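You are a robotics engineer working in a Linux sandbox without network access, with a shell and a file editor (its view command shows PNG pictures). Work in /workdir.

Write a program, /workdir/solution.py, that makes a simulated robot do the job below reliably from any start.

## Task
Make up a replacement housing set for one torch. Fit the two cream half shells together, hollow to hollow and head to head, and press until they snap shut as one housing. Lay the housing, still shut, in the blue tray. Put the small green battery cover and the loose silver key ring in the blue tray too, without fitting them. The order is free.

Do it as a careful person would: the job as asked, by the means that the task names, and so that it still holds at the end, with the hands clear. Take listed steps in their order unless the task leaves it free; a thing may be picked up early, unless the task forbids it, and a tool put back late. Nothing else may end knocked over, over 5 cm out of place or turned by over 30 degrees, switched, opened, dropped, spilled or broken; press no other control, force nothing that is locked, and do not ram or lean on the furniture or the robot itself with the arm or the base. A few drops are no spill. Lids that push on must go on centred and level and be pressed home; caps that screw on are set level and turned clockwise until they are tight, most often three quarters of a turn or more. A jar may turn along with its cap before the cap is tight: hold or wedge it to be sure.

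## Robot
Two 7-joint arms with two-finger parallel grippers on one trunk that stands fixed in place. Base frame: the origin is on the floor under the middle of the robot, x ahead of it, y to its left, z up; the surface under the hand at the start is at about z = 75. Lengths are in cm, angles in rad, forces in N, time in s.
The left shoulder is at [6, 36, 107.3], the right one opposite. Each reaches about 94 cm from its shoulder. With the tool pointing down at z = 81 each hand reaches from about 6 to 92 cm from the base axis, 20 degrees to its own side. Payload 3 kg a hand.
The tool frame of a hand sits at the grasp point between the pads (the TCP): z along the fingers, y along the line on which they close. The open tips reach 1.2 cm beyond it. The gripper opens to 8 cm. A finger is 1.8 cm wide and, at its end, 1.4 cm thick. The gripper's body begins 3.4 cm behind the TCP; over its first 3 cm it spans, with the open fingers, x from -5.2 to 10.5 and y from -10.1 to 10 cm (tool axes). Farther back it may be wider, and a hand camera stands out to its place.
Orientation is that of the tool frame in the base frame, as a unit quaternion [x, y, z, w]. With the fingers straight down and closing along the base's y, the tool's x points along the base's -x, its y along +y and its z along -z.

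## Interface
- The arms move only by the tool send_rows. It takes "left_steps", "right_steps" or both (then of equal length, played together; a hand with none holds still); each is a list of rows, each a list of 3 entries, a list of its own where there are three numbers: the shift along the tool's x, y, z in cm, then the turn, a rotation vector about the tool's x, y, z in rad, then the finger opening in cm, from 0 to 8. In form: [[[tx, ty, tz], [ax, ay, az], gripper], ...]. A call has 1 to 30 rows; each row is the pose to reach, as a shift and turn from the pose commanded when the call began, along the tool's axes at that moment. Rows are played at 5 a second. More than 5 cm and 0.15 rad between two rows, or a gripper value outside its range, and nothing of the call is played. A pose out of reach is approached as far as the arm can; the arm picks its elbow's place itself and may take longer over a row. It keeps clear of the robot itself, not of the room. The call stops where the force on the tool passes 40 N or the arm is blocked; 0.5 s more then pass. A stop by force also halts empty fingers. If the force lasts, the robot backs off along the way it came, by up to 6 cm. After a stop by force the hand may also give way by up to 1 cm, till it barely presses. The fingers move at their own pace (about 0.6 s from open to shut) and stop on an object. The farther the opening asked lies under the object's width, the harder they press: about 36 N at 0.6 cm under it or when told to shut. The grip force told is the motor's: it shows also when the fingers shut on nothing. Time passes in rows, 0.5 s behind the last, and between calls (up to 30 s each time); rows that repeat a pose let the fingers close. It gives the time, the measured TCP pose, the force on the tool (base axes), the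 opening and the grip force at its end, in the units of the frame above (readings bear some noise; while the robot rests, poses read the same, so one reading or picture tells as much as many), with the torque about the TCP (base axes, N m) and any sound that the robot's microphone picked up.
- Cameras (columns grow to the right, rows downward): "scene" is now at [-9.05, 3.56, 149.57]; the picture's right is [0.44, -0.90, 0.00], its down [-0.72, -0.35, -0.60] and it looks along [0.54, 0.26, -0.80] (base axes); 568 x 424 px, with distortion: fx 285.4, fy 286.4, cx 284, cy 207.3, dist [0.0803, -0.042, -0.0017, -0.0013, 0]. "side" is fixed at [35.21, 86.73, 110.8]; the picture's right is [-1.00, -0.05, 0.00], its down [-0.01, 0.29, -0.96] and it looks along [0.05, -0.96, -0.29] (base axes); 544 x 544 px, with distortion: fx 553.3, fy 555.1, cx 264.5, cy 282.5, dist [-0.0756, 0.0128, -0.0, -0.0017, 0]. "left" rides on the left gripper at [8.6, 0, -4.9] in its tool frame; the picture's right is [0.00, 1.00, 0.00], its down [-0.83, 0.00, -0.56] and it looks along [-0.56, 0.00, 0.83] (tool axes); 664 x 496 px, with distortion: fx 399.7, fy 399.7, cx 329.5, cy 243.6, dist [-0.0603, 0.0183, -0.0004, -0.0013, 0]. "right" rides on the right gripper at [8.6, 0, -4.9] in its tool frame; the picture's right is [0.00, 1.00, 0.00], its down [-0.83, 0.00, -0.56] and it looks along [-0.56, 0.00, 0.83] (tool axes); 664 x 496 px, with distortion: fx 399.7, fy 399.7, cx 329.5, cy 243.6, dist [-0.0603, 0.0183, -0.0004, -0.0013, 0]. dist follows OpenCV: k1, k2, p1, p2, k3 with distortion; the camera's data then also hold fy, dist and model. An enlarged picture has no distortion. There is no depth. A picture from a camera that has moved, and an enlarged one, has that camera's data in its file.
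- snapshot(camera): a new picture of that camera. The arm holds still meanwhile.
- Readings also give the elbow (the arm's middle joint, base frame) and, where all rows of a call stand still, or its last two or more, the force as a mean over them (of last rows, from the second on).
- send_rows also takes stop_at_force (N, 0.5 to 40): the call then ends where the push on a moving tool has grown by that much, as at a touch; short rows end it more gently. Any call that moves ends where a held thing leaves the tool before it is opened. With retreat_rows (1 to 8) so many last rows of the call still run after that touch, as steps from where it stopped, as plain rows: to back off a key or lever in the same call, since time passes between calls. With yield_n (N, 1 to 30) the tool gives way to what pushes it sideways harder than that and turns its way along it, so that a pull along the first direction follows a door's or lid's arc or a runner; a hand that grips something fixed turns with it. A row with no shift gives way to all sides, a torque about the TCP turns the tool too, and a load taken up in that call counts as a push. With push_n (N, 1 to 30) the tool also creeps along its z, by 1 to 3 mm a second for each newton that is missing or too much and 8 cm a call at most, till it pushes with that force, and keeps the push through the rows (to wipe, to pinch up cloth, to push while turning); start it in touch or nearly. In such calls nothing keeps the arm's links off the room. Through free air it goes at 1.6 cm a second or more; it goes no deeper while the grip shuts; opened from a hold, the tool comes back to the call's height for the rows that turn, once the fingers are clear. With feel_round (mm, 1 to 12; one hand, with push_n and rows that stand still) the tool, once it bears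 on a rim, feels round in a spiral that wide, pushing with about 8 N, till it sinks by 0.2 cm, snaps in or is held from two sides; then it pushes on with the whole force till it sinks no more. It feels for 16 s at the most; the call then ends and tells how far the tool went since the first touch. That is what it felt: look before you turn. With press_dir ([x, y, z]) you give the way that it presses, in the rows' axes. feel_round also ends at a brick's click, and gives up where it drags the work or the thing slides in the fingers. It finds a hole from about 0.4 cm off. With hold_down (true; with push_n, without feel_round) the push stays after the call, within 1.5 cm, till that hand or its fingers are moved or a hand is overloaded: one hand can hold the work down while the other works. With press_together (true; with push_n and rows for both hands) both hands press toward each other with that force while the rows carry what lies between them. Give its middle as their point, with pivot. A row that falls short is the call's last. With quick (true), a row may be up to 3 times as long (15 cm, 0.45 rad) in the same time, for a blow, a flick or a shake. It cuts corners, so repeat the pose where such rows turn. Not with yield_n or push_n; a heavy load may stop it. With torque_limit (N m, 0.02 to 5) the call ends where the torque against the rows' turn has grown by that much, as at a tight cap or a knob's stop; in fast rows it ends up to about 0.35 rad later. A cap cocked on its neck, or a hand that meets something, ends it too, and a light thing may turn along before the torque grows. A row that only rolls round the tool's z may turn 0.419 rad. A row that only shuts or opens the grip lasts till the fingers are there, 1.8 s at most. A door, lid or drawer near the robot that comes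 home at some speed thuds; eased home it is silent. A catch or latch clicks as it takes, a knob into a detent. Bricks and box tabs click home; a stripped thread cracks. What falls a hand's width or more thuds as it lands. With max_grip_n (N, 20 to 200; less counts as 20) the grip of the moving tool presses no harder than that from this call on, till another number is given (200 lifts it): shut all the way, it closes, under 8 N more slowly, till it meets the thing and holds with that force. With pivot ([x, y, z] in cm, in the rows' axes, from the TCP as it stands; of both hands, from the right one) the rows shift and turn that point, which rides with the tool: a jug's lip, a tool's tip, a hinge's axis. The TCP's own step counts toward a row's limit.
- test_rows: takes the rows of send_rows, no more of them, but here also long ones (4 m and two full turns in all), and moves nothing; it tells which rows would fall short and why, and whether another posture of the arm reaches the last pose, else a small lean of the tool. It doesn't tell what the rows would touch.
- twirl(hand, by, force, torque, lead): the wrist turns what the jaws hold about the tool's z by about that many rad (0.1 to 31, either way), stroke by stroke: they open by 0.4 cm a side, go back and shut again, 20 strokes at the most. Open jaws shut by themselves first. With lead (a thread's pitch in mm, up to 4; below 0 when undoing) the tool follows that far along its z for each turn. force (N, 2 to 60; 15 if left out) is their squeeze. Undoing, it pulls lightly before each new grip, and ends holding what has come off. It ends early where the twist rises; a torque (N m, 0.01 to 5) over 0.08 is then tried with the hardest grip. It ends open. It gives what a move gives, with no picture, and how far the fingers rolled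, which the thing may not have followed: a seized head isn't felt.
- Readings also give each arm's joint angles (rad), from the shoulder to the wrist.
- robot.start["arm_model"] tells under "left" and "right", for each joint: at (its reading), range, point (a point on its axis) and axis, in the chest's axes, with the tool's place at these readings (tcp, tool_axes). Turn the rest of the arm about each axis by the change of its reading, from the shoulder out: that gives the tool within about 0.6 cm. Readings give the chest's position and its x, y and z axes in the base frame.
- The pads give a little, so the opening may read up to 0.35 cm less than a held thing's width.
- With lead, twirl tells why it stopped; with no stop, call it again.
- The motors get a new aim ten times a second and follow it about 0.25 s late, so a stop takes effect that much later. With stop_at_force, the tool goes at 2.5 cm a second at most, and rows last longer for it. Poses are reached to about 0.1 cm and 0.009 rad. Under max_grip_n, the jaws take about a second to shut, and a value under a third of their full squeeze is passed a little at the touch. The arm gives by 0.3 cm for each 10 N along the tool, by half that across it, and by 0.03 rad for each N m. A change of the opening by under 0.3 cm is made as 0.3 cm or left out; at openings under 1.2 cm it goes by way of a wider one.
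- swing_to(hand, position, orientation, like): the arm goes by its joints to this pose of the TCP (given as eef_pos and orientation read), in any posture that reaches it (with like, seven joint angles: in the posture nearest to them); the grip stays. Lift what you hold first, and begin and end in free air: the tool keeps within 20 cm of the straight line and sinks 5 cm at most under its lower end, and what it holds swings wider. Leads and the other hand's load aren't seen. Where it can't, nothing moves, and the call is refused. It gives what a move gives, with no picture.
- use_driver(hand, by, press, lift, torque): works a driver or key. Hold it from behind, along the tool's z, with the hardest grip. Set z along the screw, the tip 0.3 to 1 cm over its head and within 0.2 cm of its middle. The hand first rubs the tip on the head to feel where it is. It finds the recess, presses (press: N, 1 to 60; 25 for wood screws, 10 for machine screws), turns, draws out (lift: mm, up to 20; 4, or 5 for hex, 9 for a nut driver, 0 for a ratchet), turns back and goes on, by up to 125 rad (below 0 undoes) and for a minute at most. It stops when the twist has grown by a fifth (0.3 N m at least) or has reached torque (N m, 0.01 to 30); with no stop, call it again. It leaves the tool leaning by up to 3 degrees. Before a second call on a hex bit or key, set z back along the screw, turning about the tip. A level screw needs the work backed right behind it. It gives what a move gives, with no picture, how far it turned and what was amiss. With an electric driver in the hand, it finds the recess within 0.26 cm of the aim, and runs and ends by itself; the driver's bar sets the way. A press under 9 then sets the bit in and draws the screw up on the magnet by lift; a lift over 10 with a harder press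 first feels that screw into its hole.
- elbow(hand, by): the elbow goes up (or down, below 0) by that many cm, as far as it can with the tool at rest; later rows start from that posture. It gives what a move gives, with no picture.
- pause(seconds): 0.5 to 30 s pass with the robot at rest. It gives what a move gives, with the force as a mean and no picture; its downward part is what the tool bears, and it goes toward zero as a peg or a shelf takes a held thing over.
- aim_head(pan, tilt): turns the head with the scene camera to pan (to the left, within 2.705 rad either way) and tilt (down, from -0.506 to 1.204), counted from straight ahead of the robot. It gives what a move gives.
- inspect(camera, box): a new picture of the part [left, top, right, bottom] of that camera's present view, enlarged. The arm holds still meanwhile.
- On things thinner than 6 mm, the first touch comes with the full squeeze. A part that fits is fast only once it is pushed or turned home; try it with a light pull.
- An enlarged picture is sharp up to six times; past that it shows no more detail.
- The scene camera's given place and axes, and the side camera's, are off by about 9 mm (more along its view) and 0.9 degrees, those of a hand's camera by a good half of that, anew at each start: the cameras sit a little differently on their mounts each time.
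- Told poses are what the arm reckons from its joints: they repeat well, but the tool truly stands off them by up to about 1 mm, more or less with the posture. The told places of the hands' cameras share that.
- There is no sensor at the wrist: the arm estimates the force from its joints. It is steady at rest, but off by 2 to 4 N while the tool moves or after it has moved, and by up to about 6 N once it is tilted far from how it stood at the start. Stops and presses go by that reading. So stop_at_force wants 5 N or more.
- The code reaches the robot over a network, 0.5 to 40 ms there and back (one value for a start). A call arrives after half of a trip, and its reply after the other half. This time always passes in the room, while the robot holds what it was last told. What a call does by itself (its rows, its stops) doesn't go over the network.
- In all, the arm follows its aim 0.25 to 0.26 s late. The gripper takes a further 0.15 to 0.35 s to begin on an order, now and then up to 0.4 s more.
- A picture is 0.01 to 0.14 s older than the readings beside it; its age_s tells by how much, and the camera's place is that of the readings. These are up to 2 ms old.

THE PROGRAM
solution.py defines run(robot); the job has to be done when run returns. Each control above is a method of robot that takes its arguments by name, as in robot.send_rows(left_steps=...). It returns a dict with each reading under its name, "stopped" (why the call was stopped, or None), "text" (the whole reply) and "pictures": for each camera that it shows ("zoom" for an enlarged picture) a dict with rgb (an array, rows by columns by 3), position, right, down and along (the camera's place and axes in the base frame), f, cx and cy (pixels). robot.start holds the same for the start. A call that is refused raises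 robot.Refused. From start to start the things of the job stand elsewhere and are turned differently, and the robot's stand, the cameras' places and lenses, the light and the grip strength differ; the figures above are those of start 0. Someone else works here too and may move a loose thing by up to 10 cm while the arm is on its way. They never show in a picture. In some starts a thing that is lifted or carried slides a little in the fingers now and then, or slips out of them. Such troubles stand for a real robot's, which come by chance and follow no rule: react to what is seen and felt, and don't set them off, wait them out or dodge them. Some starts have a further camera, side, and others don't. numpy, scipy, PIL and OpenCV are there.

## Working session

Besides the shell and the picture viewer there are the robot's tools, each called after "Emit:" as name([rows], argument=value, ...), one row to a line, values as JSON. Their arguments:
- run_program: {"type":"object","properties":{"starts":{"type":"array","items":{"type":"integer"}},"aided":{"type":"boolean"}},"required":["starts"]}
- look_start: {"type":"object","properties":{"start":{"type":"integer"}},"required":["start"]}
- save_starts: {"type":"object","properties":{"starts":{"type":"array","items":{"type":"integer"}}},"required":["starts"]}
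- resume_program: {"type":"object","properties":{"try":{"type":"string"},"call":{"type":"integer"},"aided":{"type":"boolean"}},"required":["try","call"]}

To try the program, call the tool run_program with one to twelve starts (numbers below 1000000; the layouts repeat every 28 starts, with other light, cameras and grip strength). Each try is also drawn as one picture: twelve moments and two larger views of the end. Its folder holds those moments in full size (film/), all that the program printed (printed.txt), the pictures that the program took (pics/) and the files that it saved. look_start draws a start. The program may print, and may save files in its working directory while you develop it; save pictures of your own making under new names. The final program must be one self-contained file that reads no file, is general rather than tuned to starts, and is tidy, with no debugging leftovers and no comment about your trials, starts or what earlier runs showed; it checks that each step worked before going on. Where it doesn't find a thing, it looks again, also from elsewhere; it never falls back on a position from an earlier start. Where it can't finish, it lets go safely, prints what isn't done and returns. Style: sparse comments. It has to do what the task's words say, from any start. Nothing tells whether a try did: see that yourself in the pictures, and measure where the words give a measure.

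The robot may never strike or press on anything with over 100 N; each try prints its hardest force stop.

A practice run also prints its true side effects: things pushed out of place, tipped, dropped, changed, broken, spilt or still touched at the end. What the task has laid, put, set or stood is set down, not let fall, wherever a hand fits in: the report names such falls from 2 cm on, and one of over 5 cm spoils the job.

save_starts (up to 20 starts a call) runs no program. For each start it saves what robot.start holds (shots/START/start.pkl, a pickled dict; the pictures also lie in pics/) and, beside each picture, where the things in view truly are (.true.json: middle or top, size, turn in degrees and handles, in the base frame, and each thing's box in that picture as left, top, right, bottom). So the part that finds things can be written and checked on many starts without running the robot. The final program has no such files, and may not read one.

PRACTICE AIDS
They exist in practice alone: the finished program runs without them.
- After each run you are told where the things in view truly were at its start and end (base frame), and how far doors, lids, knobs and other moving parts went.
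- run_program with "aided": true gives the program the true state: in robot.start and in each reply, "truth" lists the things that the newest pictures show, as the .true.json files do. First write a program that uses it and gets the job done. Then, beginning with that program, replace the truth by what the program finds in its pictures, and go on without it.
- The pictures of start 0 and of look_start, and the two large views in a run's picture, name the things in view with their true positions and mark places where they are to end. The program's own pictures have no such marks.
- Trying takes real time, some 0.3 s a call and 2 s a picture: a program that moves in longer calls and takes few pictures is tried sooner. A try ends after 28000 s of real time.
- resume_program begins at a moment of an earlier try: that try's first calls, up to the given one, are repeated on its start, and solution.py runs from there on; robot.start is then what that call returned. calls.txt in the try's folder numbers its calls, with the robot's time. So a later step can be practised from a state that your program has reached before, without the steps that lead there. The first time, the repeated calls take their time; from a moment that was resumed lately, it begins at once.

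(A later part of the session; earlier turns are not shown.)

Emit:
run_program(starts=[103,104,105,106,107,108,109,110,112,114,118,126], aided=true)

```text
start 103: the program ran to its end; ended at 197 s after 107 calls; force stops 0; side effects: none; picture: runs/036_start103/film.png
truly, at the start (base frame, cm): lower shell middle [43.0, -6.3, 75.7], turned -127.0 degrees; blue parts tray top [45.3, 25.1, 75.3], turned 23.0 degrees; battery cover middle [64.0, -17.7, 75.2], turned 137.0 degrees; blue parts tray middle [45.3, 25.1, 77.0], turned 23.0 degrees; key ring middle [73.1, -15.6, 75.1], turned 118.0 degrees; press lever middle [73.9, 26.2, 100.2], turned to -0.0 degrees (shut 0.0, open 100.0); press ram middle [79.0, 22.0, 91.0], slid to -0.0 (shut 0.0, open 5.2); mating upper half middle [57.8, -3.0, 75.7], turned 90.0 degrees; screw jar middle [66.0, 41.0, 78.0], turned 90.0 degrees; torch button middle [73.0, 36.3, 76.4], slid to -0.0 (shut 0.0, open 0.1); torch middle [74.0, 37.0, 76.2], turned 159.0 degrees; steel parts dish middle [50.0, 47.0, 76.7], turned 90.0 degrees; light module middle [78.4, -21.1, 75.7], turned -131.0 degrees; light module middle [78.1, -26.9, 75.5], turned -96.0 degrees; light module middle [81.6, -22.7, 75.7], turned -106.0 degrees; light module middle [82.3, -25.5, 75.7], turned 59.0 degrees
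truly, at the end (base frame, cm): lower shell middle [49.5, 24.6, 76.1], turned -67.0 degrees; blue parts tray top [45.3, 25.1, 75.3], turned 23.0 degrees; battery cover middle [44.3, 20.2, 75.6], turned -158.0 degrees; blue parts tray middle [45.3, 25.1, 77.0], turned 23.0 degrees; key ring middle [44.3, 30.2, 75.5], turned 151.0 degrees; mating upper half middle [49.9, 24.8, 77.2], turned -67.0 degrees; steel parts dish middle [50.0, 47.0, 76.7], turned 90.0 degrees; screw jar middle [66.0, 41.0, 78.0], turned 90.0 degrees; press lever middle [73.9, 26.2, 100.2], turned to -0.0 degrees (shut 0.0, open 100.0); torch button middle [73.0, 36.3, 76.4], slid to -0.0 (shut 0.0, open 0.1); press ram middle [79.0, 22.0, 91.0], slid to -0.0 (shut 0.0, open 5.2); torch middle [74.0, 37.0, 76.2], turned 159.0 degrees; pliers middle [49.9, 58.8, 75.8], turned -180.0 degrees; kitchen scale middle [76.0, 54.0, 75.9], turned 90.0 degrees
truly, parts that move: press lever turns from 0 (shut) to 100 (open) degrees: -0 at the start, -0 to -0 on the way, -0 at the end; press ram slides from 0 (shut) to 52 (open) mm: -0 at the start, -0 to -0 on the way, -0 at the end; torch button slides from 0 (shut) to 1 (open) mm: -0 at the start, -0 to -0 on the way, -0 at the end; module switch slides from 0 (shut) to 0 (open) mm: -0 at the start, -0 to -0 on the way, -0 at the end

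start 104: the program ran to its end; ended at 295 s after 186 calls; force stops 0; side effects: key ring was dropped, not set down; key ring was let fall 6 cm into its place; picture: runs/036_start104/film.png
truly, at the start (base frame, cm): lower shell middle [45.7, -7.2, 75.7], turned 122.0 degrees; blue parts tray top [46.6, 22.0, 75.3], turned -131.0 degrees; battery cover middle [63.5, 3.7, 75.2], turned 108.0 degrees; blue parts tray middle [46.6, 22.0, 77.0], turned -131.0 degrees; key ring middle [62.3, -0.5, 75.1], turned 166.0 degrees; press lever middle [73.9, 31.2, 100.2], turned to -0.0 degrees (shut 0.0, open 100.0); press ram middle [79.0, 27.0, 91.0], slid to -0.0 (shut 0.0, open 5.2); screw jar middle [66.0, 46.0, 78.0], turned 90.0 degrees; torch button middle [73.0, 41.3, 76.4], slid to -0.0 (shut 0.0, open 0.1); torch middle [74.0, 42.0, 76.2], turned 159.0 degrees; light module middle [78.1, -21.9, 75.5], turned -96.0 degrees; light module middle [78.4, -16.1, 75.7], turned -131.0 degrees; steel parts dish middle [50.0, 52.0, 76.7], turned 90.0 degrees; mating upper half middle [57.8, 2.0, 75.7], turned 90.0 degrees; light module middle [81.6, -17.7, 75.7], turned -106.0 degrees; light module middle [82.3, -20.5, 75.7], turned 59.0 degrees
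truly, at the end (base frame, cm): lower shell middle [48.0, 24.6, 76.1], turned 137.0 degrees; blue parts tray top [43.5, 25.0, 75.3], turned -136.0 degrees; battery cover middle [42.1, 29.7, 75.6], turned 134.0 degrees; blue parts tray middle [43.5, 25.0, 77.0], turned -136.0 degrees; key ring middle [45.3, 16.1, 75.5], turned -9.0 degrees; mating upper half middle [47.7, 24.2, 77.2], turned 137.0 degrees; press lever middle [73.9, 31.2, 100.2], turned to -0.0 degrees (shut 0.0, open 100.0); press ram middle [79.0, 27.0, 91.0], slid to -0.0 (shut 0.0, open 5.2); steel parts dish middle [50.0, 52.0, 76.7], turned 90.0 degrees; screw jar middle [66.0, 46.0, 78.0], turned 90.0 degrees; torch button middle [73.0, 41.3, 76.4], slid to -0.0 (shut 0.0, open 0.1); torch middle [74.0, 42.0, 76.2], turned 159.0 degrees; pliers middle [49.9, 63.8, 75.8], turned -180.0 degrees
truly, parts that move: press lever turns from 0 (shut) to 100 (open) degrees: -0 at the start, -0 to -0 on the way, -0 at the end; press ram slides from 0 (shut) to 52 (open) mm: -0 at the start, -0 to -0 on the way, -0 at the end; torch button slides from 0 (shut) to 1 (open) mm: -0 at the start, -0 to -0 on the way, -0 at the end; tuck box lid turns from 0 (shut) to 150 (open) degrees: -0 at the start, -0 to -0 on the way, -0 at the end; module switch slides from 0 (shut) to 0 (open) mm: -0 at the start, -0 to -0 on the way, -0 at the end
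Trying again: stopped in row 12 (right hand): the held thing left the tool; the commanded pose is now the measured one
Trying again: the fingers have no room beside the ring
Trying again: the fingers have no room beside the ring

start 105: the program ran to its end; ended at 178 s after 101 calls; force stops 0; side effects: none; picture: runs/036_start105/film.png
truly, at the start (base frame, cm): lower shell middle [45.7, -32.7, 75.7], turned 57.0 degrees; blue parts tray top [52.6, 8.9, 75.3], turned 94.0 degrees; battery cover middle [61.3, -9.0, 75.2], turned -59.0 degrees; blue parts tray middle [52.6, 8.9, 77.0], turned 94.0 degrees; key ring middle [64.4, -23.1, 75.1], turned 141.0 degrees; press lever middle [68.9, 21.2, 100.2], turned to -0.0 degrees (shut 0.0, open 100.0); press ram middle [74.0, 17.0, 91.0], slid to -0.0 (shut 0.0, open 5.2); light module middle [73.1, -31.9, 75.5], turned -96.0 degrees; light module middle [73.4, -26.1, 75.7], turned -131.0 degrees; screw jar middle [61.0, 36.0, 78.0], turned 90.0 degrees; torch middle [72.8, -50.2, 76.2], turned 64.0 degrees; light module middle [77.0, -35.9, 75.5], turned -80.0 degrees; torch middle [69.0, 32.0, 76.2], turned 159.0 degrees; light module middle [77.3, -30.5, 75.7], turned 59.0 degrees; mating upper half middle [52.8, -8.0, 75.7], turned 90.0 degrees; light module middle [76.6, -27.7, 75.7], turned -106.0 degrees
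truly, at the end (base frame, cm): lower shell middle [50.7, 11.4, 76.1], turned -176.0 degrees; blue parts tray top [52.6, 8.9, 75.3], turned 94.0 degrees; battery cover middle [52.3, 6.1, 75.6], turned -87.0 degrees; blue parts tray middle [52.6, 8.9, 77.0], turned 94.0 degrees; key ring middle [56.2, 7.1, 75.5], turned 55.0 degrees; mating upper half middle [50.8, 11.0, 77.2], turned -176.0 degrees; press lever middle [68.9, 21.2, 100.2], turned to -0.0 degrees (shut 0.0, open 100.0); press ram middle [74.0, 17.0, 91.0], slid to -0.0 (shut 0.0, open 5.2); screw jar middle [61.0, 36.0, 78.0], turned 90.0 degrees; torch middle [69.0, 32.0, 76.2], turned 159.0 degrees; steel parts dish middle [45.0, 42.0, 76.7], turned 90.0 degrees; pliers middle [44.9, 53.8, 75.8], turned -180.0 degrees; tester power slider middle [85.3, 34.9, 81.7], slid to 0.0 (shut 0.0, open 1.0); light tester middle [91.0, 32.0, 78.1], turned 90.0 degrees; light module middle [73.4, -26.1, 75.7], turned -131.0 degrees
truly, parts that move: press lever turns from 0 (shut) to 100 (open) degrees: -0 at the start, -0 to -0 on the way, -0 at the end; press ram slides from 0 (shut) to 52 (open) mm: -0 at the start, -0 to -0 on the way, -0 at the end; torch button slides from 0 (shut) to 1 (open) mm: -0 at the start, -0 to -0 on the way, -0 at the end; tester power slider slides from 0 (shut) to 10 (open) mm: 0 at the start, 0 to 0 on the way, 0 at the end; module switch slides from 0 (shut) to 0 (open) mm: -0 at the start, -0 to -0 on the way, -0 at the end

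start 106: the program ran to its end; ended at 1238 s after 606 calls; force stops 0; side effects: none; picture: runs/036_start106/film.png
truly, at the start (base frame, cm): lower shell middle [40.5, 2.9, 75.7], turned -180.0 degrees; blue parts tray top [48.9, 28.1, 75.3], turned -129.0 degrees; battery cover middle [61.0, -10.5, 75.2], turned -91.0 degrees; blue parts tray middle [48.9, 28.1, 77.0], turned -129.0 degrees; key ring middle [58.4, -22.2, 75.1], turned 166.0 degrees; press lever middle [68.9, 31.2, 100.2], turned to -0.0 degrees (shut 0.0, open 100.0); press ram middle [74.0, 27.0, 91.0], slid to -0.0 (shut 0.0, open 5.2); screw jar middle [61.0, 46.0, 78.0], turned 90.0 degrees; torch button middle [68.0, 41.2, 76.4], slid to -0.0 (shut 0.0, open 0.1); torch middle [69.0, 42.0, 76.2], turned 159.0 degrees; steel parts dish middle [45.0, 52.0, 76.7], turned 90.0 degrees; mating upper half middle [52.8, 2.0, 75.7], turned 90.0 degrees; light module middle [73.4, -16.1, 75.7], turned -131.0 degrees; light module middle [73.1, -22.0, 75.5], turned -96.0 degrees; tester power slider middle [85.3, 44.9, 81.7], slid to 0.0 (shut 0.0, open 1.0); light module middle [76.6, -17.7, 75.7], turned -106.0 degrees
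truly, at the end (base frame, cm): lower shell middle [48.6, 25.1, 76.1], turned 141.0 degrees; blue parts tray top [48.9, 28.1, 75.3], turned -129.0 degrees; battery cover middle [44.1, 30.6, 75.6], turned -39.0 degrees; blue parts tray middle [48.9, 28.1, 77.0], turned -129.0 degrees; key ring middle [47.4, 23.0, 76.3], turned 81.0 degrees; mating upper half middle [48.3, 24.7, 77.2], turned 141.0 degrees; press lever middle [68.9, 31.2, 100.2], turned to -0.0 degrees (shut 0.0, open 100.0); press ram middle [74.0, 27.0, 91.0], slid to -0.0 (shut 0.0, open 5.2); screw jar middle [61.0, 46.0, 78.0], turned 90.0 degrees; steel parts dish middle [45.0, 52.0, 76.7], turned 90.0 degrees; torch button middle [68.0, 41.2, 76.4], slid to -0.0 (shut 0.0, open 0.1); torch middle [69.0, 42.0, 76.2], turned 159.0 degrees; pliers middle [44.9, 63.8, 75.8], turned 180.0 degrees; kitchen scale middle [71.0, 59.0, 75.9], turned 90.0 degrees; tester power slider middle [85.3, 44.9, 81.7], slid to 0.0 (shut 0.0, open 1.0)
truly, parts that move: press lever turns from 0 (shut) to 100 (open) degrees: -0 at the start, -0 to -0 on the way, -0 at the end; press ram slides from 0 (shut) to 52 (open) mm: -0 at the start, -0 to -0 on the way, -0 at the end; torch button slides from 0 (shut) to 1 (open) mm: -0 at the start, -0 to -0 on the way, -0 at the end; tester power slider slides from 0 (shut) to 10 (open) mm: 0 at the start, 0 to 0 on the way, 0 at the end; module switch slides from 0 (shut) to 0 (open) mm: -0 at the start, -0 to -0 on the way, -0 at the end; tuck box lid turns from 0 (shut) to 150 (open) degrees: -0 at the start, -0 to -0 on the way, -0 at the end
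Trying again: stopped in row 15 (right hand): the held thing left the tool; the commanded pose is now the measured one
Trying again: a pose is out of reach
Trying again: a pose is out of reach
Trying again: a pose is out of reach
Trying again: a pose is out of reach
Trying again: the ring is not to be found
Not done: the ring is not seen in the tray.

start 107: the program ran to its end; ended at 181 s after 107 calls; force stops 0; side effects: none; picture: runs/036_start107/film.png
truly, at the start (base frame, cm): lower shell middle [35.3, -3.7, 75.7], turned -126.0 degrees; blue parts tray top [40.0, 19.5, 75.3], turned -16.0 degrees; battery cover middle [52.7, -3.9, 75.2], turned -26.0 degrees; blue parts tray middle [40.0, 19.5, 77.0], turned -16.0 degrees; key ring middle [54.3, -27.3, 75.1], turned 108.0 degrees; press lever middle [63.9, 26.2, 100.2], turned to -0.0 degrees (shut 0.0, open 100.0); light module middle [68.4, -21.1, 75.7], turned -131.0 degrees; light module middle [71.6, -22.7, 75.7], turned -106.0 degrees; light module middle [68.1, -26.9, 75.5], turned -96.0 degrees; light module middle [72.3, -25.5, 75.7], turned 59.0 degrees; light module middle [76.3, -23.7, 75.7], turned -144.0 degrees; light module middle [72.0, -30.9, 75.5], turned -80.0 degrees; light module middle [78.0, -21.3, 75.8], turned -68.0 degrees; press ram middle [69.0, 22.0, 91.0], slid to -0.0 (shut 0.0, open 5.2); light module middle [76.5, -27.5, 75.7], turned -95.0 degrees; light module middle [80.0, -21.4, 75.7], turned -45.0 degrees
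truly, at the end (base frame, cm): lower shell middle [44.0, 20.5, 76.1], turned -107.0 degrees; blue parts tray top [40.0, 19.5, 75.3], turned -17.0 degrees; battery cover middle [38.0, 16.3, 75.6], turned 73.0 degrees; blue parts tray middle [40.0, 19.5, 77.0], turned -17.0 degrees; key ring middle [38.0, 23.3, 75.5], turned 180.0 degrees; mating upper half middle [44.4, 20.4, 77.2], turned -107.0 degrees; press lever middle [63.9, 26.2, 100.2], turned to -0.0 degrees (shut 0.0, open 100.0); press ram middle [69.0, 22.0, 91.0], slid to -0.0 (shut 0.0, open 5.2); screw jar middle [56.0, 41.0, 78.0], turned 90.0 degrees; steel parts dish middle [40.0, 47.0, 76.7], turned 90.0 degrees; torch button middle [63.0, 36.3, 76.4], slid to -0.0 (shut 0.0, open 0.1); torch middle [64.0, 37.0, 76.2], turned 159.0 degrees; pliers middle [39.9, 58.8, 75.8], turned -180.0 degrees
truly, parts that move: press lever turns from 0 (shut) to 100 (open) degrees: -0 at the start, -0 to -0 on the way, -0 at the end; press ram slides from 0 (shut) to 52 (open) mm: -0 at the start, -0 to -0 on the way, -0 at the end; torch button slides from 0 (shut) to 1 (open) mm: -0 at the start, -0 to -0 on the way, -0 at the end; module switch slides from 0 (shut) to 0 (open) mm: -0 at the start, -0 to -0 on the way, -0 at the end

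start 108: the program ran to its end; ended at 266 s after 170 calls; force stops 0; side effects: none; picture: runs/036_start108/film.png
truly, at the start (base frame, cm): lower shell middle [42.7, -17.5, 75.7], turned 94.0 degrees; blue parts tray top [40.3, 28.1, 75.3], turned 67.0 degrees; battery cover middle [67.6, -19.3, 75.2], turned 32.0 degrees; blue parts tray middle [40.3, 28.1, 77.0], turned 67.0 degrees; key ring middle [61.4, -14.5, 75.1], turned 31.0 degrees; press lever middle [68.9, 26.2, 100.2], turned to -0.0 degrees (shut 0.0, open 100.0); press ram middle [74.0, 22.0, 91.0], slid to -0.0 (shut 0.0, open 5.2); torch button middle [68.0, 36.3, 76.4], slid to -0.0 (shut 0.0, open 0.1); torch middle [69.0, 37.0, 76.2], turned 159.0 degrees; screw jar middle [61.0, 41.0, 78.0], turned 90.0 degrees; light module middle [73.1, -26.9, 75.5], turned -96.0 degrees; light module middle [73.4, -21.1, 75.7], turned -131.0 degrees; tester power slider middle [85.3, 39.9, 81.7], slid to 0.0 (shut 0.0, open 1.0); light module middle [77.3, -25.5, 75.7], turned 59.0 degrees; light module middle [76.6, -22.7, 75.7], turned -106.0 degrees; light module middle [77.0, -30.9, 75.5], turned -80.0 degrees
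truly, at the end (base frame, cm): lower shell middle [40.7, 24.3, 76.1], turned 158.0 degrees; blue parts tray top [40.3, 28.2, 75.3], turned 67.0 degrees; battery cover middle [44.2, 29.9, 75.6], turned 66.0 degrees; blue parts tray middle [40.3, 28.2, 77.0], turned 67.0 degrees; key ring middle [38.6, 31.9, 75.5], turned -97.0 degrees; mating upper half middle [40.7, 24.2, 77.3], turned 158.0 degrees; steel parts dish middle [45.0, 47.0, 76.7], turned 90.0 degrees; screw jar middle [61.0, 41.0, 78.0], turned 90.0 degrees; press lever middle [68.9, 26.2, 100.2], turned to -0.0 degrees (shut 0.0, open 100.0); torch button middle [68.0, 36.3, 76.4], slid to -0.0 (shut 0.0, open 0.1); torch middle [69.0, 37.0, 76.2], turned 159.0 degrees; press ram middle [74.0, 22.0, 91.0], slid to -0.0 (shut 0.0, open 5.2); pliers middle [44.9, 58.8, 75.8], turned -180.0 degrees; kitchen scale middle [71.0, 54.0, 75.9], turned 90.0 degrees
truly, parts that move: press lever turns from 0 (shut) to 100 (open) degrees: -0 at the start, -0 to -0 on the way, -0 at the end; press ram slides from 0 (shut) to 52 (open) mm: -0 at the start, -0 to -0 on the way, -0 at the end; torch button slides from 0 (shut) to 1 (open) mm: -0 at the start, -0 to -0 on the way, -0 at the end; tester power slider slides from 0 (shut) to 10 (open) mm: 0 at the start, 0 to 0 on the way, 0 at the end; module switch slides from 0 (shut) to 0 (open) mm: -0 at the start, -0 to -0 on the way, -0 at the end
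Trying again: stopped in row 10 (right hand): the held thing left the tool; the commanded pose is now the measured one
Trying again: the lower half has moved
Trying again: stopped in row 16 (right hand): the held thing left the tool; the commanded pose is now the measured one

start 109: the program ran to its end; ended at 176 s after 100 calls; force stops 0; side effects: none; picture: runs/036_start109/film.png
truly, at the start (base frame, cm): lower shell middle [54.0, -12.2, 75.7], turned -17.0 degrees; blue parts tray top [49.6, 20.0, 75.3], turned 44.0 degrees; battery cover middle [58.9, -19.5, 75.2], turned 6.0 degrees; blue parts tray middle [49.6, 20.0, 77.0], turned 44.0 degrees; key ring middle [58.9, -36.1, 75.1], turned -113.0 degrees; press lever middle [68.9, 26.2, 100.2], turned to -0.0 degrees (shut 0.0, open 100.0); press ram middle [74.0, 22.0, 91.0], slid to -0.0 (shut 0.0, open 5.2); mating upper half middle [52.8, -3.0, 75.7], turned 90.0 degrees; light module middle [73.1, -27.0, 75.5], turned -96.0 degrees; torch button middle [68.0, 36.2, 76.4], slid to -0.0 (shut 0.0, open 0.1); light module middle [73.4, -21.1, 75.7], turned -131.0 degrees; screw jar middle [61.0, 41.0, 78.0], turned 90.0 degrees; torch middle [69.0, 37.0, 76.2], turned 159.0 degrees; light module middle [77.3, -25.5, 75.7], turned 59.0 degrees; light module middle [76.6, -22.7, 75.7], turned -106.0 degrees; light module middle [77.0, -30.9, 75.5], turned -80.0 degrees
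truly, at the end (base frame, cm): lower shell middle [48.7, 16.4, 76.1], turned -46.0 degrees; blue parts tray top [49.6, 20.0, 75.3], turned 43.0 degrees; battery cover middle [49.0, 23.7, 75.6], turned 43.0 degrees; blue parts tray middle [49.6, 20.0, 77.0], turned 43.0 degrees; key ring middle [52.3, 19.9, 75.5], turned -81.0 degrees; mating upper half middle [49.0, 16.8, 77.2], turned -46.0 degrees; press lever middle [68.9, 26.2, 100.2], turned to -0.0 degrees (shut 0.0, open 100.0); press ram middle [74.0, 22.0, 91.0], slid to -0.0 (shut 0.0, open 5.2); screw jar middle [61.0, 41.0, 78.0], turned 90.0 degrees; torch button middle [68.0, 36.2, 76.4], slid to -0.0 (shut 0.0, open 0.1); torch middle [69.0, 37.0, 76.2], turned 159.0 degrees; steel parts dish middle [45.0, 47.0, 76.7], turned 90.0 degrees; pliers middle [44.9, 58.8, 75.8], turned 180.0 degrees; light tester middle [91.0, 37.0, 78.1], turned 90.0 degrees; kitchen scale middle [71.0, 54.0, 75.9], turned 90.0 degrees
truly, parts that move: press lever turns from 0 (shut) to 100 (open) degrees: -0 at the start, -0 to -0 on the way, -0 at the end; press ram slides from 0 (shut) to 52 (open) mm: -0 at the start, -0 to -0 on the way, -0 at the end; torch button slides from 0 (shut) to 1 (open) mm: -0 at the start, -0 to -0 on the way, -0 at the end; module switch slides from 0 (shut) to 0 (open) mm: -0 at the start, -0 to -0 on the way, -0 at the end

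start 110: the program ran to its end; ended at 214 s after 120 calls; force stops 0; side effects: none; picture: runs/036_start110/film.png
truly, at the start (base frame, cm): lower shell middle [37.1, -14.9, 75.7], turned 50.0 degrees; blue parts tray top [40.7, 23.9, 75.3], turned -65.0 degrees; battery cover middle [61.4, -8.0, 75.2], turned 14.0 degrees; blue parts tray middle [40.7, 23.9, 77.0], turned -65.0 degrees; key ring middle [58.7, -21.6, 75.1], turned 88.0 degrees; press lever middle [68.9, 26.2, 100.2], turned to -0.0 degrees (shut 0.0, open 100.0); press ram middle [74.0, 22.0, 91.0], slid to -0.0 (shut 0.0, open 5.2); screw jar middle [61.0, 41.0, 78.0], turned 90.0 degrees; torch button middle [68.0, 36.2, 76.4], slid to -0.0 (shut 0.0, open 0.1); light module middle [73.1, -27.0, 75.5], turned -96.0 degrees; torch middle [69.0, 37.0, 76.2], turned 159.0 degrees; light module middle [73.4, -21.1, 75.7], turned -131.0 degrees; light module middle [77.3, -25.5, 75.7], turned 59.0 degrees; light module middle [77.0, -30.9, 75.5], turned -80.0 degrees; light module middle [76.6, -22.7, 75.7], turned -106.0 degrees; torch middle [72.8, -45.2, 76.2], turned 64.0 degrees
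truly, at the end (base frame, cm): lower shell middle [39.6, 26.4, 76.1], turned -155.0 degrees; blue parts tray top [40.8, 24.0, 75.3], turned -65.0 degrees; battery cover middle [39.3, 19.9, 75.6], turned 115.0 degrees; blue parts tray middle [40.8, 24.0, 77.0], turned -65.0 degrees; key ring middle [44.8, 22.5, 75.5], turned 105.0 degrees; mating upper half middle [39.7, 26.4, 77.3], turned -155.0 degrees; steel parts dish middle [45.0, 47.0, 76.7], turned 90.0 degrees; press lever middle [68.9, 26.2, 100.2], turned to -0.0 degrees (shut 0.0, open 100.0); screw jar middle [61.0, 41.0, 78.0], turned 90.0 degrees; press ram middle [74.0, 22.0, 91.0], slid to -0.0 (shut 0.0, open 5.2); torch button middle [68.0, 36.2, 76.4], slid to -0.0 (shut 0.0, open 0.1); torch middle [69.0, 37.0, 76.2], turned 159.0 degrees; pliers middle [44.9, 58.8, 75.8], turned 180.0 degrees
truly, parts that move: press lever turns from 0 (shut) to 100 (open) degrees: -0 at the start, -0 to -0 on the way, -0 at the end; press ram slides from 0 (shut) to 52 (open) mm: -0 at the start, -0 to -0 on the way, -0 at the end; torch button slides from 0 (shut) to 1 (open) mm: -0 at the start, -0 to -0 on the way, -0 at the end; module switch slides from 0 (shut) to 0 (open) mm: -0 at the start, -0 to -0 on the way, -0 at the end; tester power slider slides from 0 (shut) to 10 (open) mm: 0 at the start, 0 to 0 on the way, 0 at the end
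Trying again: the ring is not held

start 112: the program ran to its end; ended at 166 s after 101 calls; force stops 0; side effects: none; picture: runs/036_start112/film.png
truly, at the start (base frame, cm): lower shell middle [42.2, -9.7, 75.7], turned 148.0 degrees; blue parts tray top [37.8, 18.3, 75.3], turned -134.0 degrees; battery cover middle [59.9, -0.7, 75.2], turned -172.0 degrees; blue parts tray middle [37.8, 18.3, 77.0], turned -134.0 degrees; key ring middle [55.2, -6.7, 75.1], turned 157.0 degrees; press lever middle [63.9, 31.2, 100.2], turned to -0.0 degrees (shut 0.0, open 100.0); press ram middle [69.0, 27.0, 91.0], slid to -0.0 (shut 0.0, open 5.2); light module middle [68.1, -21.9, 75.5], turned -96.0 degrees; light module middle [68.4, -16.1, 75.7], turned -131.0 degrees; light module middle [72.3, -20.5, 75.7], turned 59.0 degrees; light module middle [72.0, -25.9, 75.5], turned -80.0 degrees; light module middle [71.6, -17.7, 75.7], turned -106.0 degrees; torch middle [67.8, -40.2, 76.2], turned 64.0 degrees; light module middle [76.5, -22.5, 75.7], turned -95.0 degrees; light module middle [76.3, -18.7, 75.7], turned -144.0 degrees; light module middle [78.0, -16.3, 75.8], turned -68.0 degrees
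truly, at the end (base frame, cm): lower shell middle [40.7, 18.6, 76.1], turned 137.0 degrees; blue parts tray top [37.8, 18.3, 75.3], turned -134.0 degrees; battery cover middle [34.5, 17.5, 75.6], turned -135.0 degrees; blue parts tray middle [37.8, 18.3, 77.0], turned -134.0 degrees; key ring middle [35.4, 23.2, 75.5], turned -174.0 degrees; mating upper half middle [40.4, 18.3, 77.2], turned 137.0 degrees; press lever middle [63.9, 31.2, 100.2], turned to -0.0 degrees (shut 0.0, open 100.0); press ram middle [69.0, 27.0, 91.0], slid to -0.0 (shut 0.0, open 5.2); steel parts dish middle [40.0, 52.0, 76.7], turned 90.0 degrees; screw jar middle [56.0, 46.0, 78.0], turned 90.0 degrees; torch button middle [63.0, 41.3, 76.4], slid to -0.0 (shut 0.0, open 0.1); torch middle [64.0, 42.0, 76.2], turned 159.0 degrees; pliers middle [39.9, 63.8, 75.8], turned -180.0 degrees
truly, parts that move: press lever turns from 0 (shut) to 100 (open) degrees: -0 at the start, -0 to -0 on the way, -0 at the end; press ram slides from 0 (shut) to 52 (open) mm: -0 at the start, -0 to -0 on the way, -0 at the end; torch button slides from 0 (shut) to 1 (open) mm: -0 at the start, -0 to -0 on the way, -0 at the end

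start 114: the program ran to its end; ended at 198 s after 117 calls; force stops 0; side effects: none; picture: runs/036_start114/film.png
truly, at the start (base frame, cm): lower shell middle [34.5, 1.9, 75.7], turned -36.0 degrees; blue parts tray top [35.9, 26.6, 75.3], turned 40.0 degrees; battery cover middle [61.6, -22.3, 75.2], turned -140.0 degrees; blue parts tray middle [35.9, 26.6, 77.0], turned 40.0 degrees; key ring middle [60.6, -28.3, 75.1], turned -29.0 degrees; press lever middle [63.9, 26.2, 100.2], turned to -0.0 degrees (shut 0.0, open 100.0); press ram middle [69.0, 22.0, 91.0], slid to -0.0 (shut 0.0, open 5.2); light module middle [68.1, -27.0, 75.5], turned -96.0 degrees; light module middle [68.4, -21.1, 75.7], turned -131.0 degrees; light module middle [72.0, -30.9, 75.5], turned -80.0 degrees; light module middle [72.3, -25.5, 75.7], turned 59.0 degrees; light module middle [71.6, -22.7, 75.7], turned -106.0 degrees; torch middle [67.8, -45.2, 76.2], turned 64.0 degrees; light module middle [76.5, -27.5, 75.7], turned -95.0 degrees; light module middle [76.3, -23.7, 75.7], turned -144.0 degrees; light module middle [77.7, -35.7, 75.7], turned -17.0 degrees
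truly, at the end (base frame, cm): lower shell middle [39.8, 27.5, 76.1], turned -49.0 degrees; blue parts tray top [35.9, 26.8, 75.3], turned 40.0 degrees; battery cover middle [34.5, 31.9, 75.6], turned -50.0 degrees; blue parts tray middle [35.9, 26.8, 77.0], turned 40.0 degrees; key ring middle [35.3, 22.5, 75.5], turned -70.0 degrees; mating upper half middle [40.1, 27.8, 77.2], turned -49.0 degrees; steel parts dish middle [40.0, 47.0, 76.7], turned 90.0 degrees; screw jar middle [56.0, 41.0, 78.0], turned 90.0 degrees; press lever middle [63.9, 26.2, 100.2], turned to -0.0 degrees (shut 0.0, open 100.0); torch button middle [63.0, 36.2, 76.4], slid to -0.0 (shut 0.0, open 0.1); torch middle [64.0, 37.0, 76.2], turned 159.0 degrees; press ram middle [69.0, 22.0, 91.0], slid to -0.0 (shut 0.0, open 5.2); pliers middle [39.9, 58.8, 75.8], turned 180.0 degrees; kitchen scale middle [66.0, 54.0, 75.9], turned 90.0 degrees
truly, parts that move: press lever turns from 0 (shut) to 100 (open) degrees: -0 at the start, -0 to -0 on the way, -0 at the end; press ram slides from 0 (shut) to 52 (open) mm: -0 at the start, -0 to -0 on the way, -0 at the end; torch button slides from 0 (shut) to 1 (open) mm: -0 at the start, -0 to -0 on the way, -0 at the end; tester power slider slides from 0 (shut) to 10 (open) mm: 0 at the start, 0 to 0 on the way, 0 at the end; module switch slides from 0 (shut) to 0 (open) mm: -0 at the start, -0 to -0 on the way, -0 at the end
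Trying again: stopped in row 4 (right hand): the held thing left the tool; the commanded pose is now the measured one

start 118: the program ran to its end; ended at 300 s after 191 calls; force stops 1, the hardest at 43 N; side effects: none; picture: runs/036_start118/film.png
truly, at the start (base frame, cm): lower shell middle [41.9, -12.2, 75.7], turned 126.0 degrees; blue parts tray top [42.4, 28.4, 75.3], turned 98.0 degrees; battery cover middle [66.5, -7.4, 75.2], turned -137.0 degrees; blue parts tray middle [42.4, 28.4, 77.0], turned 98.0 degrees; key ring middle [61.3, -15.6, 75.1], turned 24.0 degrees; press lever middle [68.9, 26.2, 100.2], turned to -0.0 degrees (shut 0.0, open 100.0); press ram middle [74.0, 22.0, 91.0], slid to -0.0 (shut 0.0, open 5.2); mating upper half middle [52.8, -3.0, 75.7], turned 90.0 degrees; torch button middle [68.0, 36.3, 76.4], slid to -0.0 (shut 0.0, open 0.1); screw jar middle [61.0, 41.0, 78.0], turned 90.0 degrees; light module middle [73.4, -21.1, 75.7], turned -131.0 degrees; torch middle [69.0, 37.0, 76.2], turned 159.0 degrees; light module middle [73.1, -26.9, 75.5], turned -96.0 degrees; light module middle [76.6, -22.7, 75.7], turned -106.0 degrees; light module middle [77.3, -25.5, 75.7], turned 59.0 degrees; tester power slider middle [85.3, 39.9, 81.7], slid to 0.0 (shut 0.0, open 1.0)
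truly, at the end (base frame, cm): lower shell middle [44.9, 25.1, 76.1], turned -171.0 degrees; blue parts tray top [42.4, 28.4, 75.3], turned 98.0 degrees; battery cover middle [43.8, 32.0, 75.6], turned -83.0 degrees; blue parts tray middle [42.4, 28.4, 77.0], turned 98.0 degrees; key ring middle [38.9, 31.1, 75.5], turned 7.0 degrees; mating upper half middle [45.0, 24.6, 77.2], turned -171.0 degrees; steel parts dish middle [45.0, 47.0, 76.7], turned 90.0 degrees; screw jar middle [61.0, 41.0, 78.0], turned 90.0 degrees; press lever middle [68.9, 26.2, 100.2], turned to -0.0 degrees (shut 0.0, open 100.0); torch button middle [68.0, 36.3, 76.4], slid to -0.0 (shut 0.0, open 0.1); torch middle [69.0, 37.0, 76.2], turned 159.0 degrees; press ram middle [74.0, 22.0, 91.0], slid to -0.0 (shut 0.0, open 5.2); pliers middle [44.9, 58.8, 75.8], turned -180.0 degrees; kitchen scale middle [71.0, 54.0, 75.9], turned 90.0 degrees
truly, parts that move: press lever turns from 0 (shut) to 100 (open) degrees: -0 at the start, -0 to -0 on the way, -0 at the end; press ram slides from 0 (shut) to 52 (open) mm: -0 at the start, -0 to -0 on the way, -0 at the end; torch button slides from 0 (shut) to 1 (open) mm: -0 at the start, -0 to -0 on the way, -0 at the end; tester power slider slides from 0 (shut) to 10 (open) mm: 0 at the start, 0 to 0 on the way, 0 at the end; module switch slides from 0 (shut) to 0 (open) mm: -0 at the start, -0 to -0 on the way, -0 at the end
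Trying again: the upper is not held
Trying again: stopped in row 8 (right hand): the held thing left the tool; the commanded pose is now the measured one
Trying again: stopped in row 9 (right hand): the held thing left the tool; the commanded pose is now the measured one

start 126: the program ran to its end; ended at 174 s after 95 calls; force stops 0; side effects: none; picture: runs/036_start126/film.png
truly, at the start (base frame, cm): lower shell middle [34.1, -11.4, 75.7], turned 44.0 degrees; blue parts tray top [36.9, 16.0, 75.3], turned -3.0 degrees; battery cover middle [62.9, 2.9, 75.2], turned 141.0 degrees; blue parts tray middle [36.9, 16.0, 77.0], turned -3.0 degrees; key ring middle [61.2, -4.8, 75.1], turned -114.0 degrees; press lever middle [68.9, 31.2, 100.2], turned to -0.0 degrees (shut 0.0, open 100.0); press ram middle [74.0, 27.0, 91.0], slid to -0.0 (shut 0.0, open 5.2); mating upper half middle [52.8, 2.0, 75.7], turned 90.0 degrees; screw jar middle [61.0, 46.0, 78.0], turned 90.0 degrees; light module middle [73.4, -16.1, 75.7], turned -131.0 degrees; torch button middle [68.0, 41.3, 76.4], slid to -0.0 (shut 0.0, open 0.1); light module middle [73.1, -21.9, 75.5], turned -96.0 degrees; torch middle [69.0, 42.0, 76.2], turned 159.0 degrees; light module middle [76.6, -17.7, 75.7], turned -106.0 degrees; steel parts dish middle [45.0, 52.0, 76.7], turned 90.0 degrees; light module middle [77.3, -20.5, 75.7], turned 59.0 degrees
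truly, at the end (base frame, cm): lower shell middle [39.3, 15.2, 76.1], turned 88.0 degrees; blue parts tray top [36.9, 16.1, 75.3], turned -3.0 degrees; battery cover middle [36.3, 21.6, 75.6], turned -94.0 degrees; blue parts tray middle [36.9, 16.1, 77.0], turned -3.0 degrees; key ring middle [33.7, 14.5, 75.5], turned -146.0 degrees; mating upper half middle [38.8, 15.2, 77.2], turned 88.0 degrees; press lever middle [68.9, 31.2, 100.2], turned to -0.0 degrees (shut 0.0, open 100.0); steel parts dish middle [45.0, 52.0, 76.7], turned 90.0 degrees; press ram middle [74.0, 27.0, 91.0], slid to -0.0 (shut 0.0, open 5.2); screw jar middle [61.0, 46.0, 78.0], turned 90.0 degrees; pliers middle [44.9, 63.8, 75.8], turned -180.0 degrees; torch button middle [68.0, 41.3, 76.4], slid to -0.0 (shut 0.0, open 0.1); torch middle [69.0, 42.0, 76.2], turned 159.0 degrees
truly, parts that move: press lever turns from 0 (shut) to 100 (open) degrees: -0 at the start, -0 to -0 on the way, -0 at the end; press ram slides from 0 (shut) to 52 (open) mm: -0 at the start, -0 to -0 on the way, -0 at the end; torch button slides from 0 (shut) to 1 (open) mm: -0 at the start, -0 to -0 on the way, -0 at the end; module switch slides from 0 (shut) to 0 (open) mm: -0 at the start, -0 to -0 on the way, -0 at the end
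```

```bash
cd /workdir; ls; ls src dev runs | head -100; wc -l src/*.py
```

```text
__pycache__
dev
pics
runs
shots
solution.py
src
start0
dev:
base.py
build.py
e1.py
e10.py
e2.py
e3.py
e4.py
e5.py
e6.py
e7.py
e9.py
ed.py
heaps.pkl
hooks.py
lay.py
lib.py
m.png
m2.png
m3.png
mk.sh
mont.py
r.npy
ringfeat.pkl
runs.py
s1.py
s2.py
s3.py
s4.py
s5.py
s6.py
sheet.py
shell.py
src_v1
src_v2
sum.py
t1.py
t10.py
t11.py
t12.py
t13.py
t14.py
t15.py
t16.py
t17.py
t18.py
t19.py
t2.py
t20.py
t21.py
t22.py
t23.py
t24.py
t25.py
t3.py
t4.py
t5.py
t6.py
t7.py
t8.py
t9.py
vis.py

runs:
003_start0
004_start0
005_start0
006_start0
006_start24
006_start3
006_start6
006_start7
006_start8
007_start8
008_start7
008_start8
009_start7
009_start8
010_start24
010_start6
010_start7
010_start8
011_start24
011_start6
011_start8
012_start0
013_start0
013_start4
014_start4
015_start0
016_start4
017_start1
017_start10
017_start27
017_start3
017_start5
017_start9
018_start9
019_start9
020_start27
  104 src/a_model.py
  298 src/b_geom.py
  121 src/c_arm.py
  222 src/d_find.py
  690 src/e_job.py
 1435 total
```

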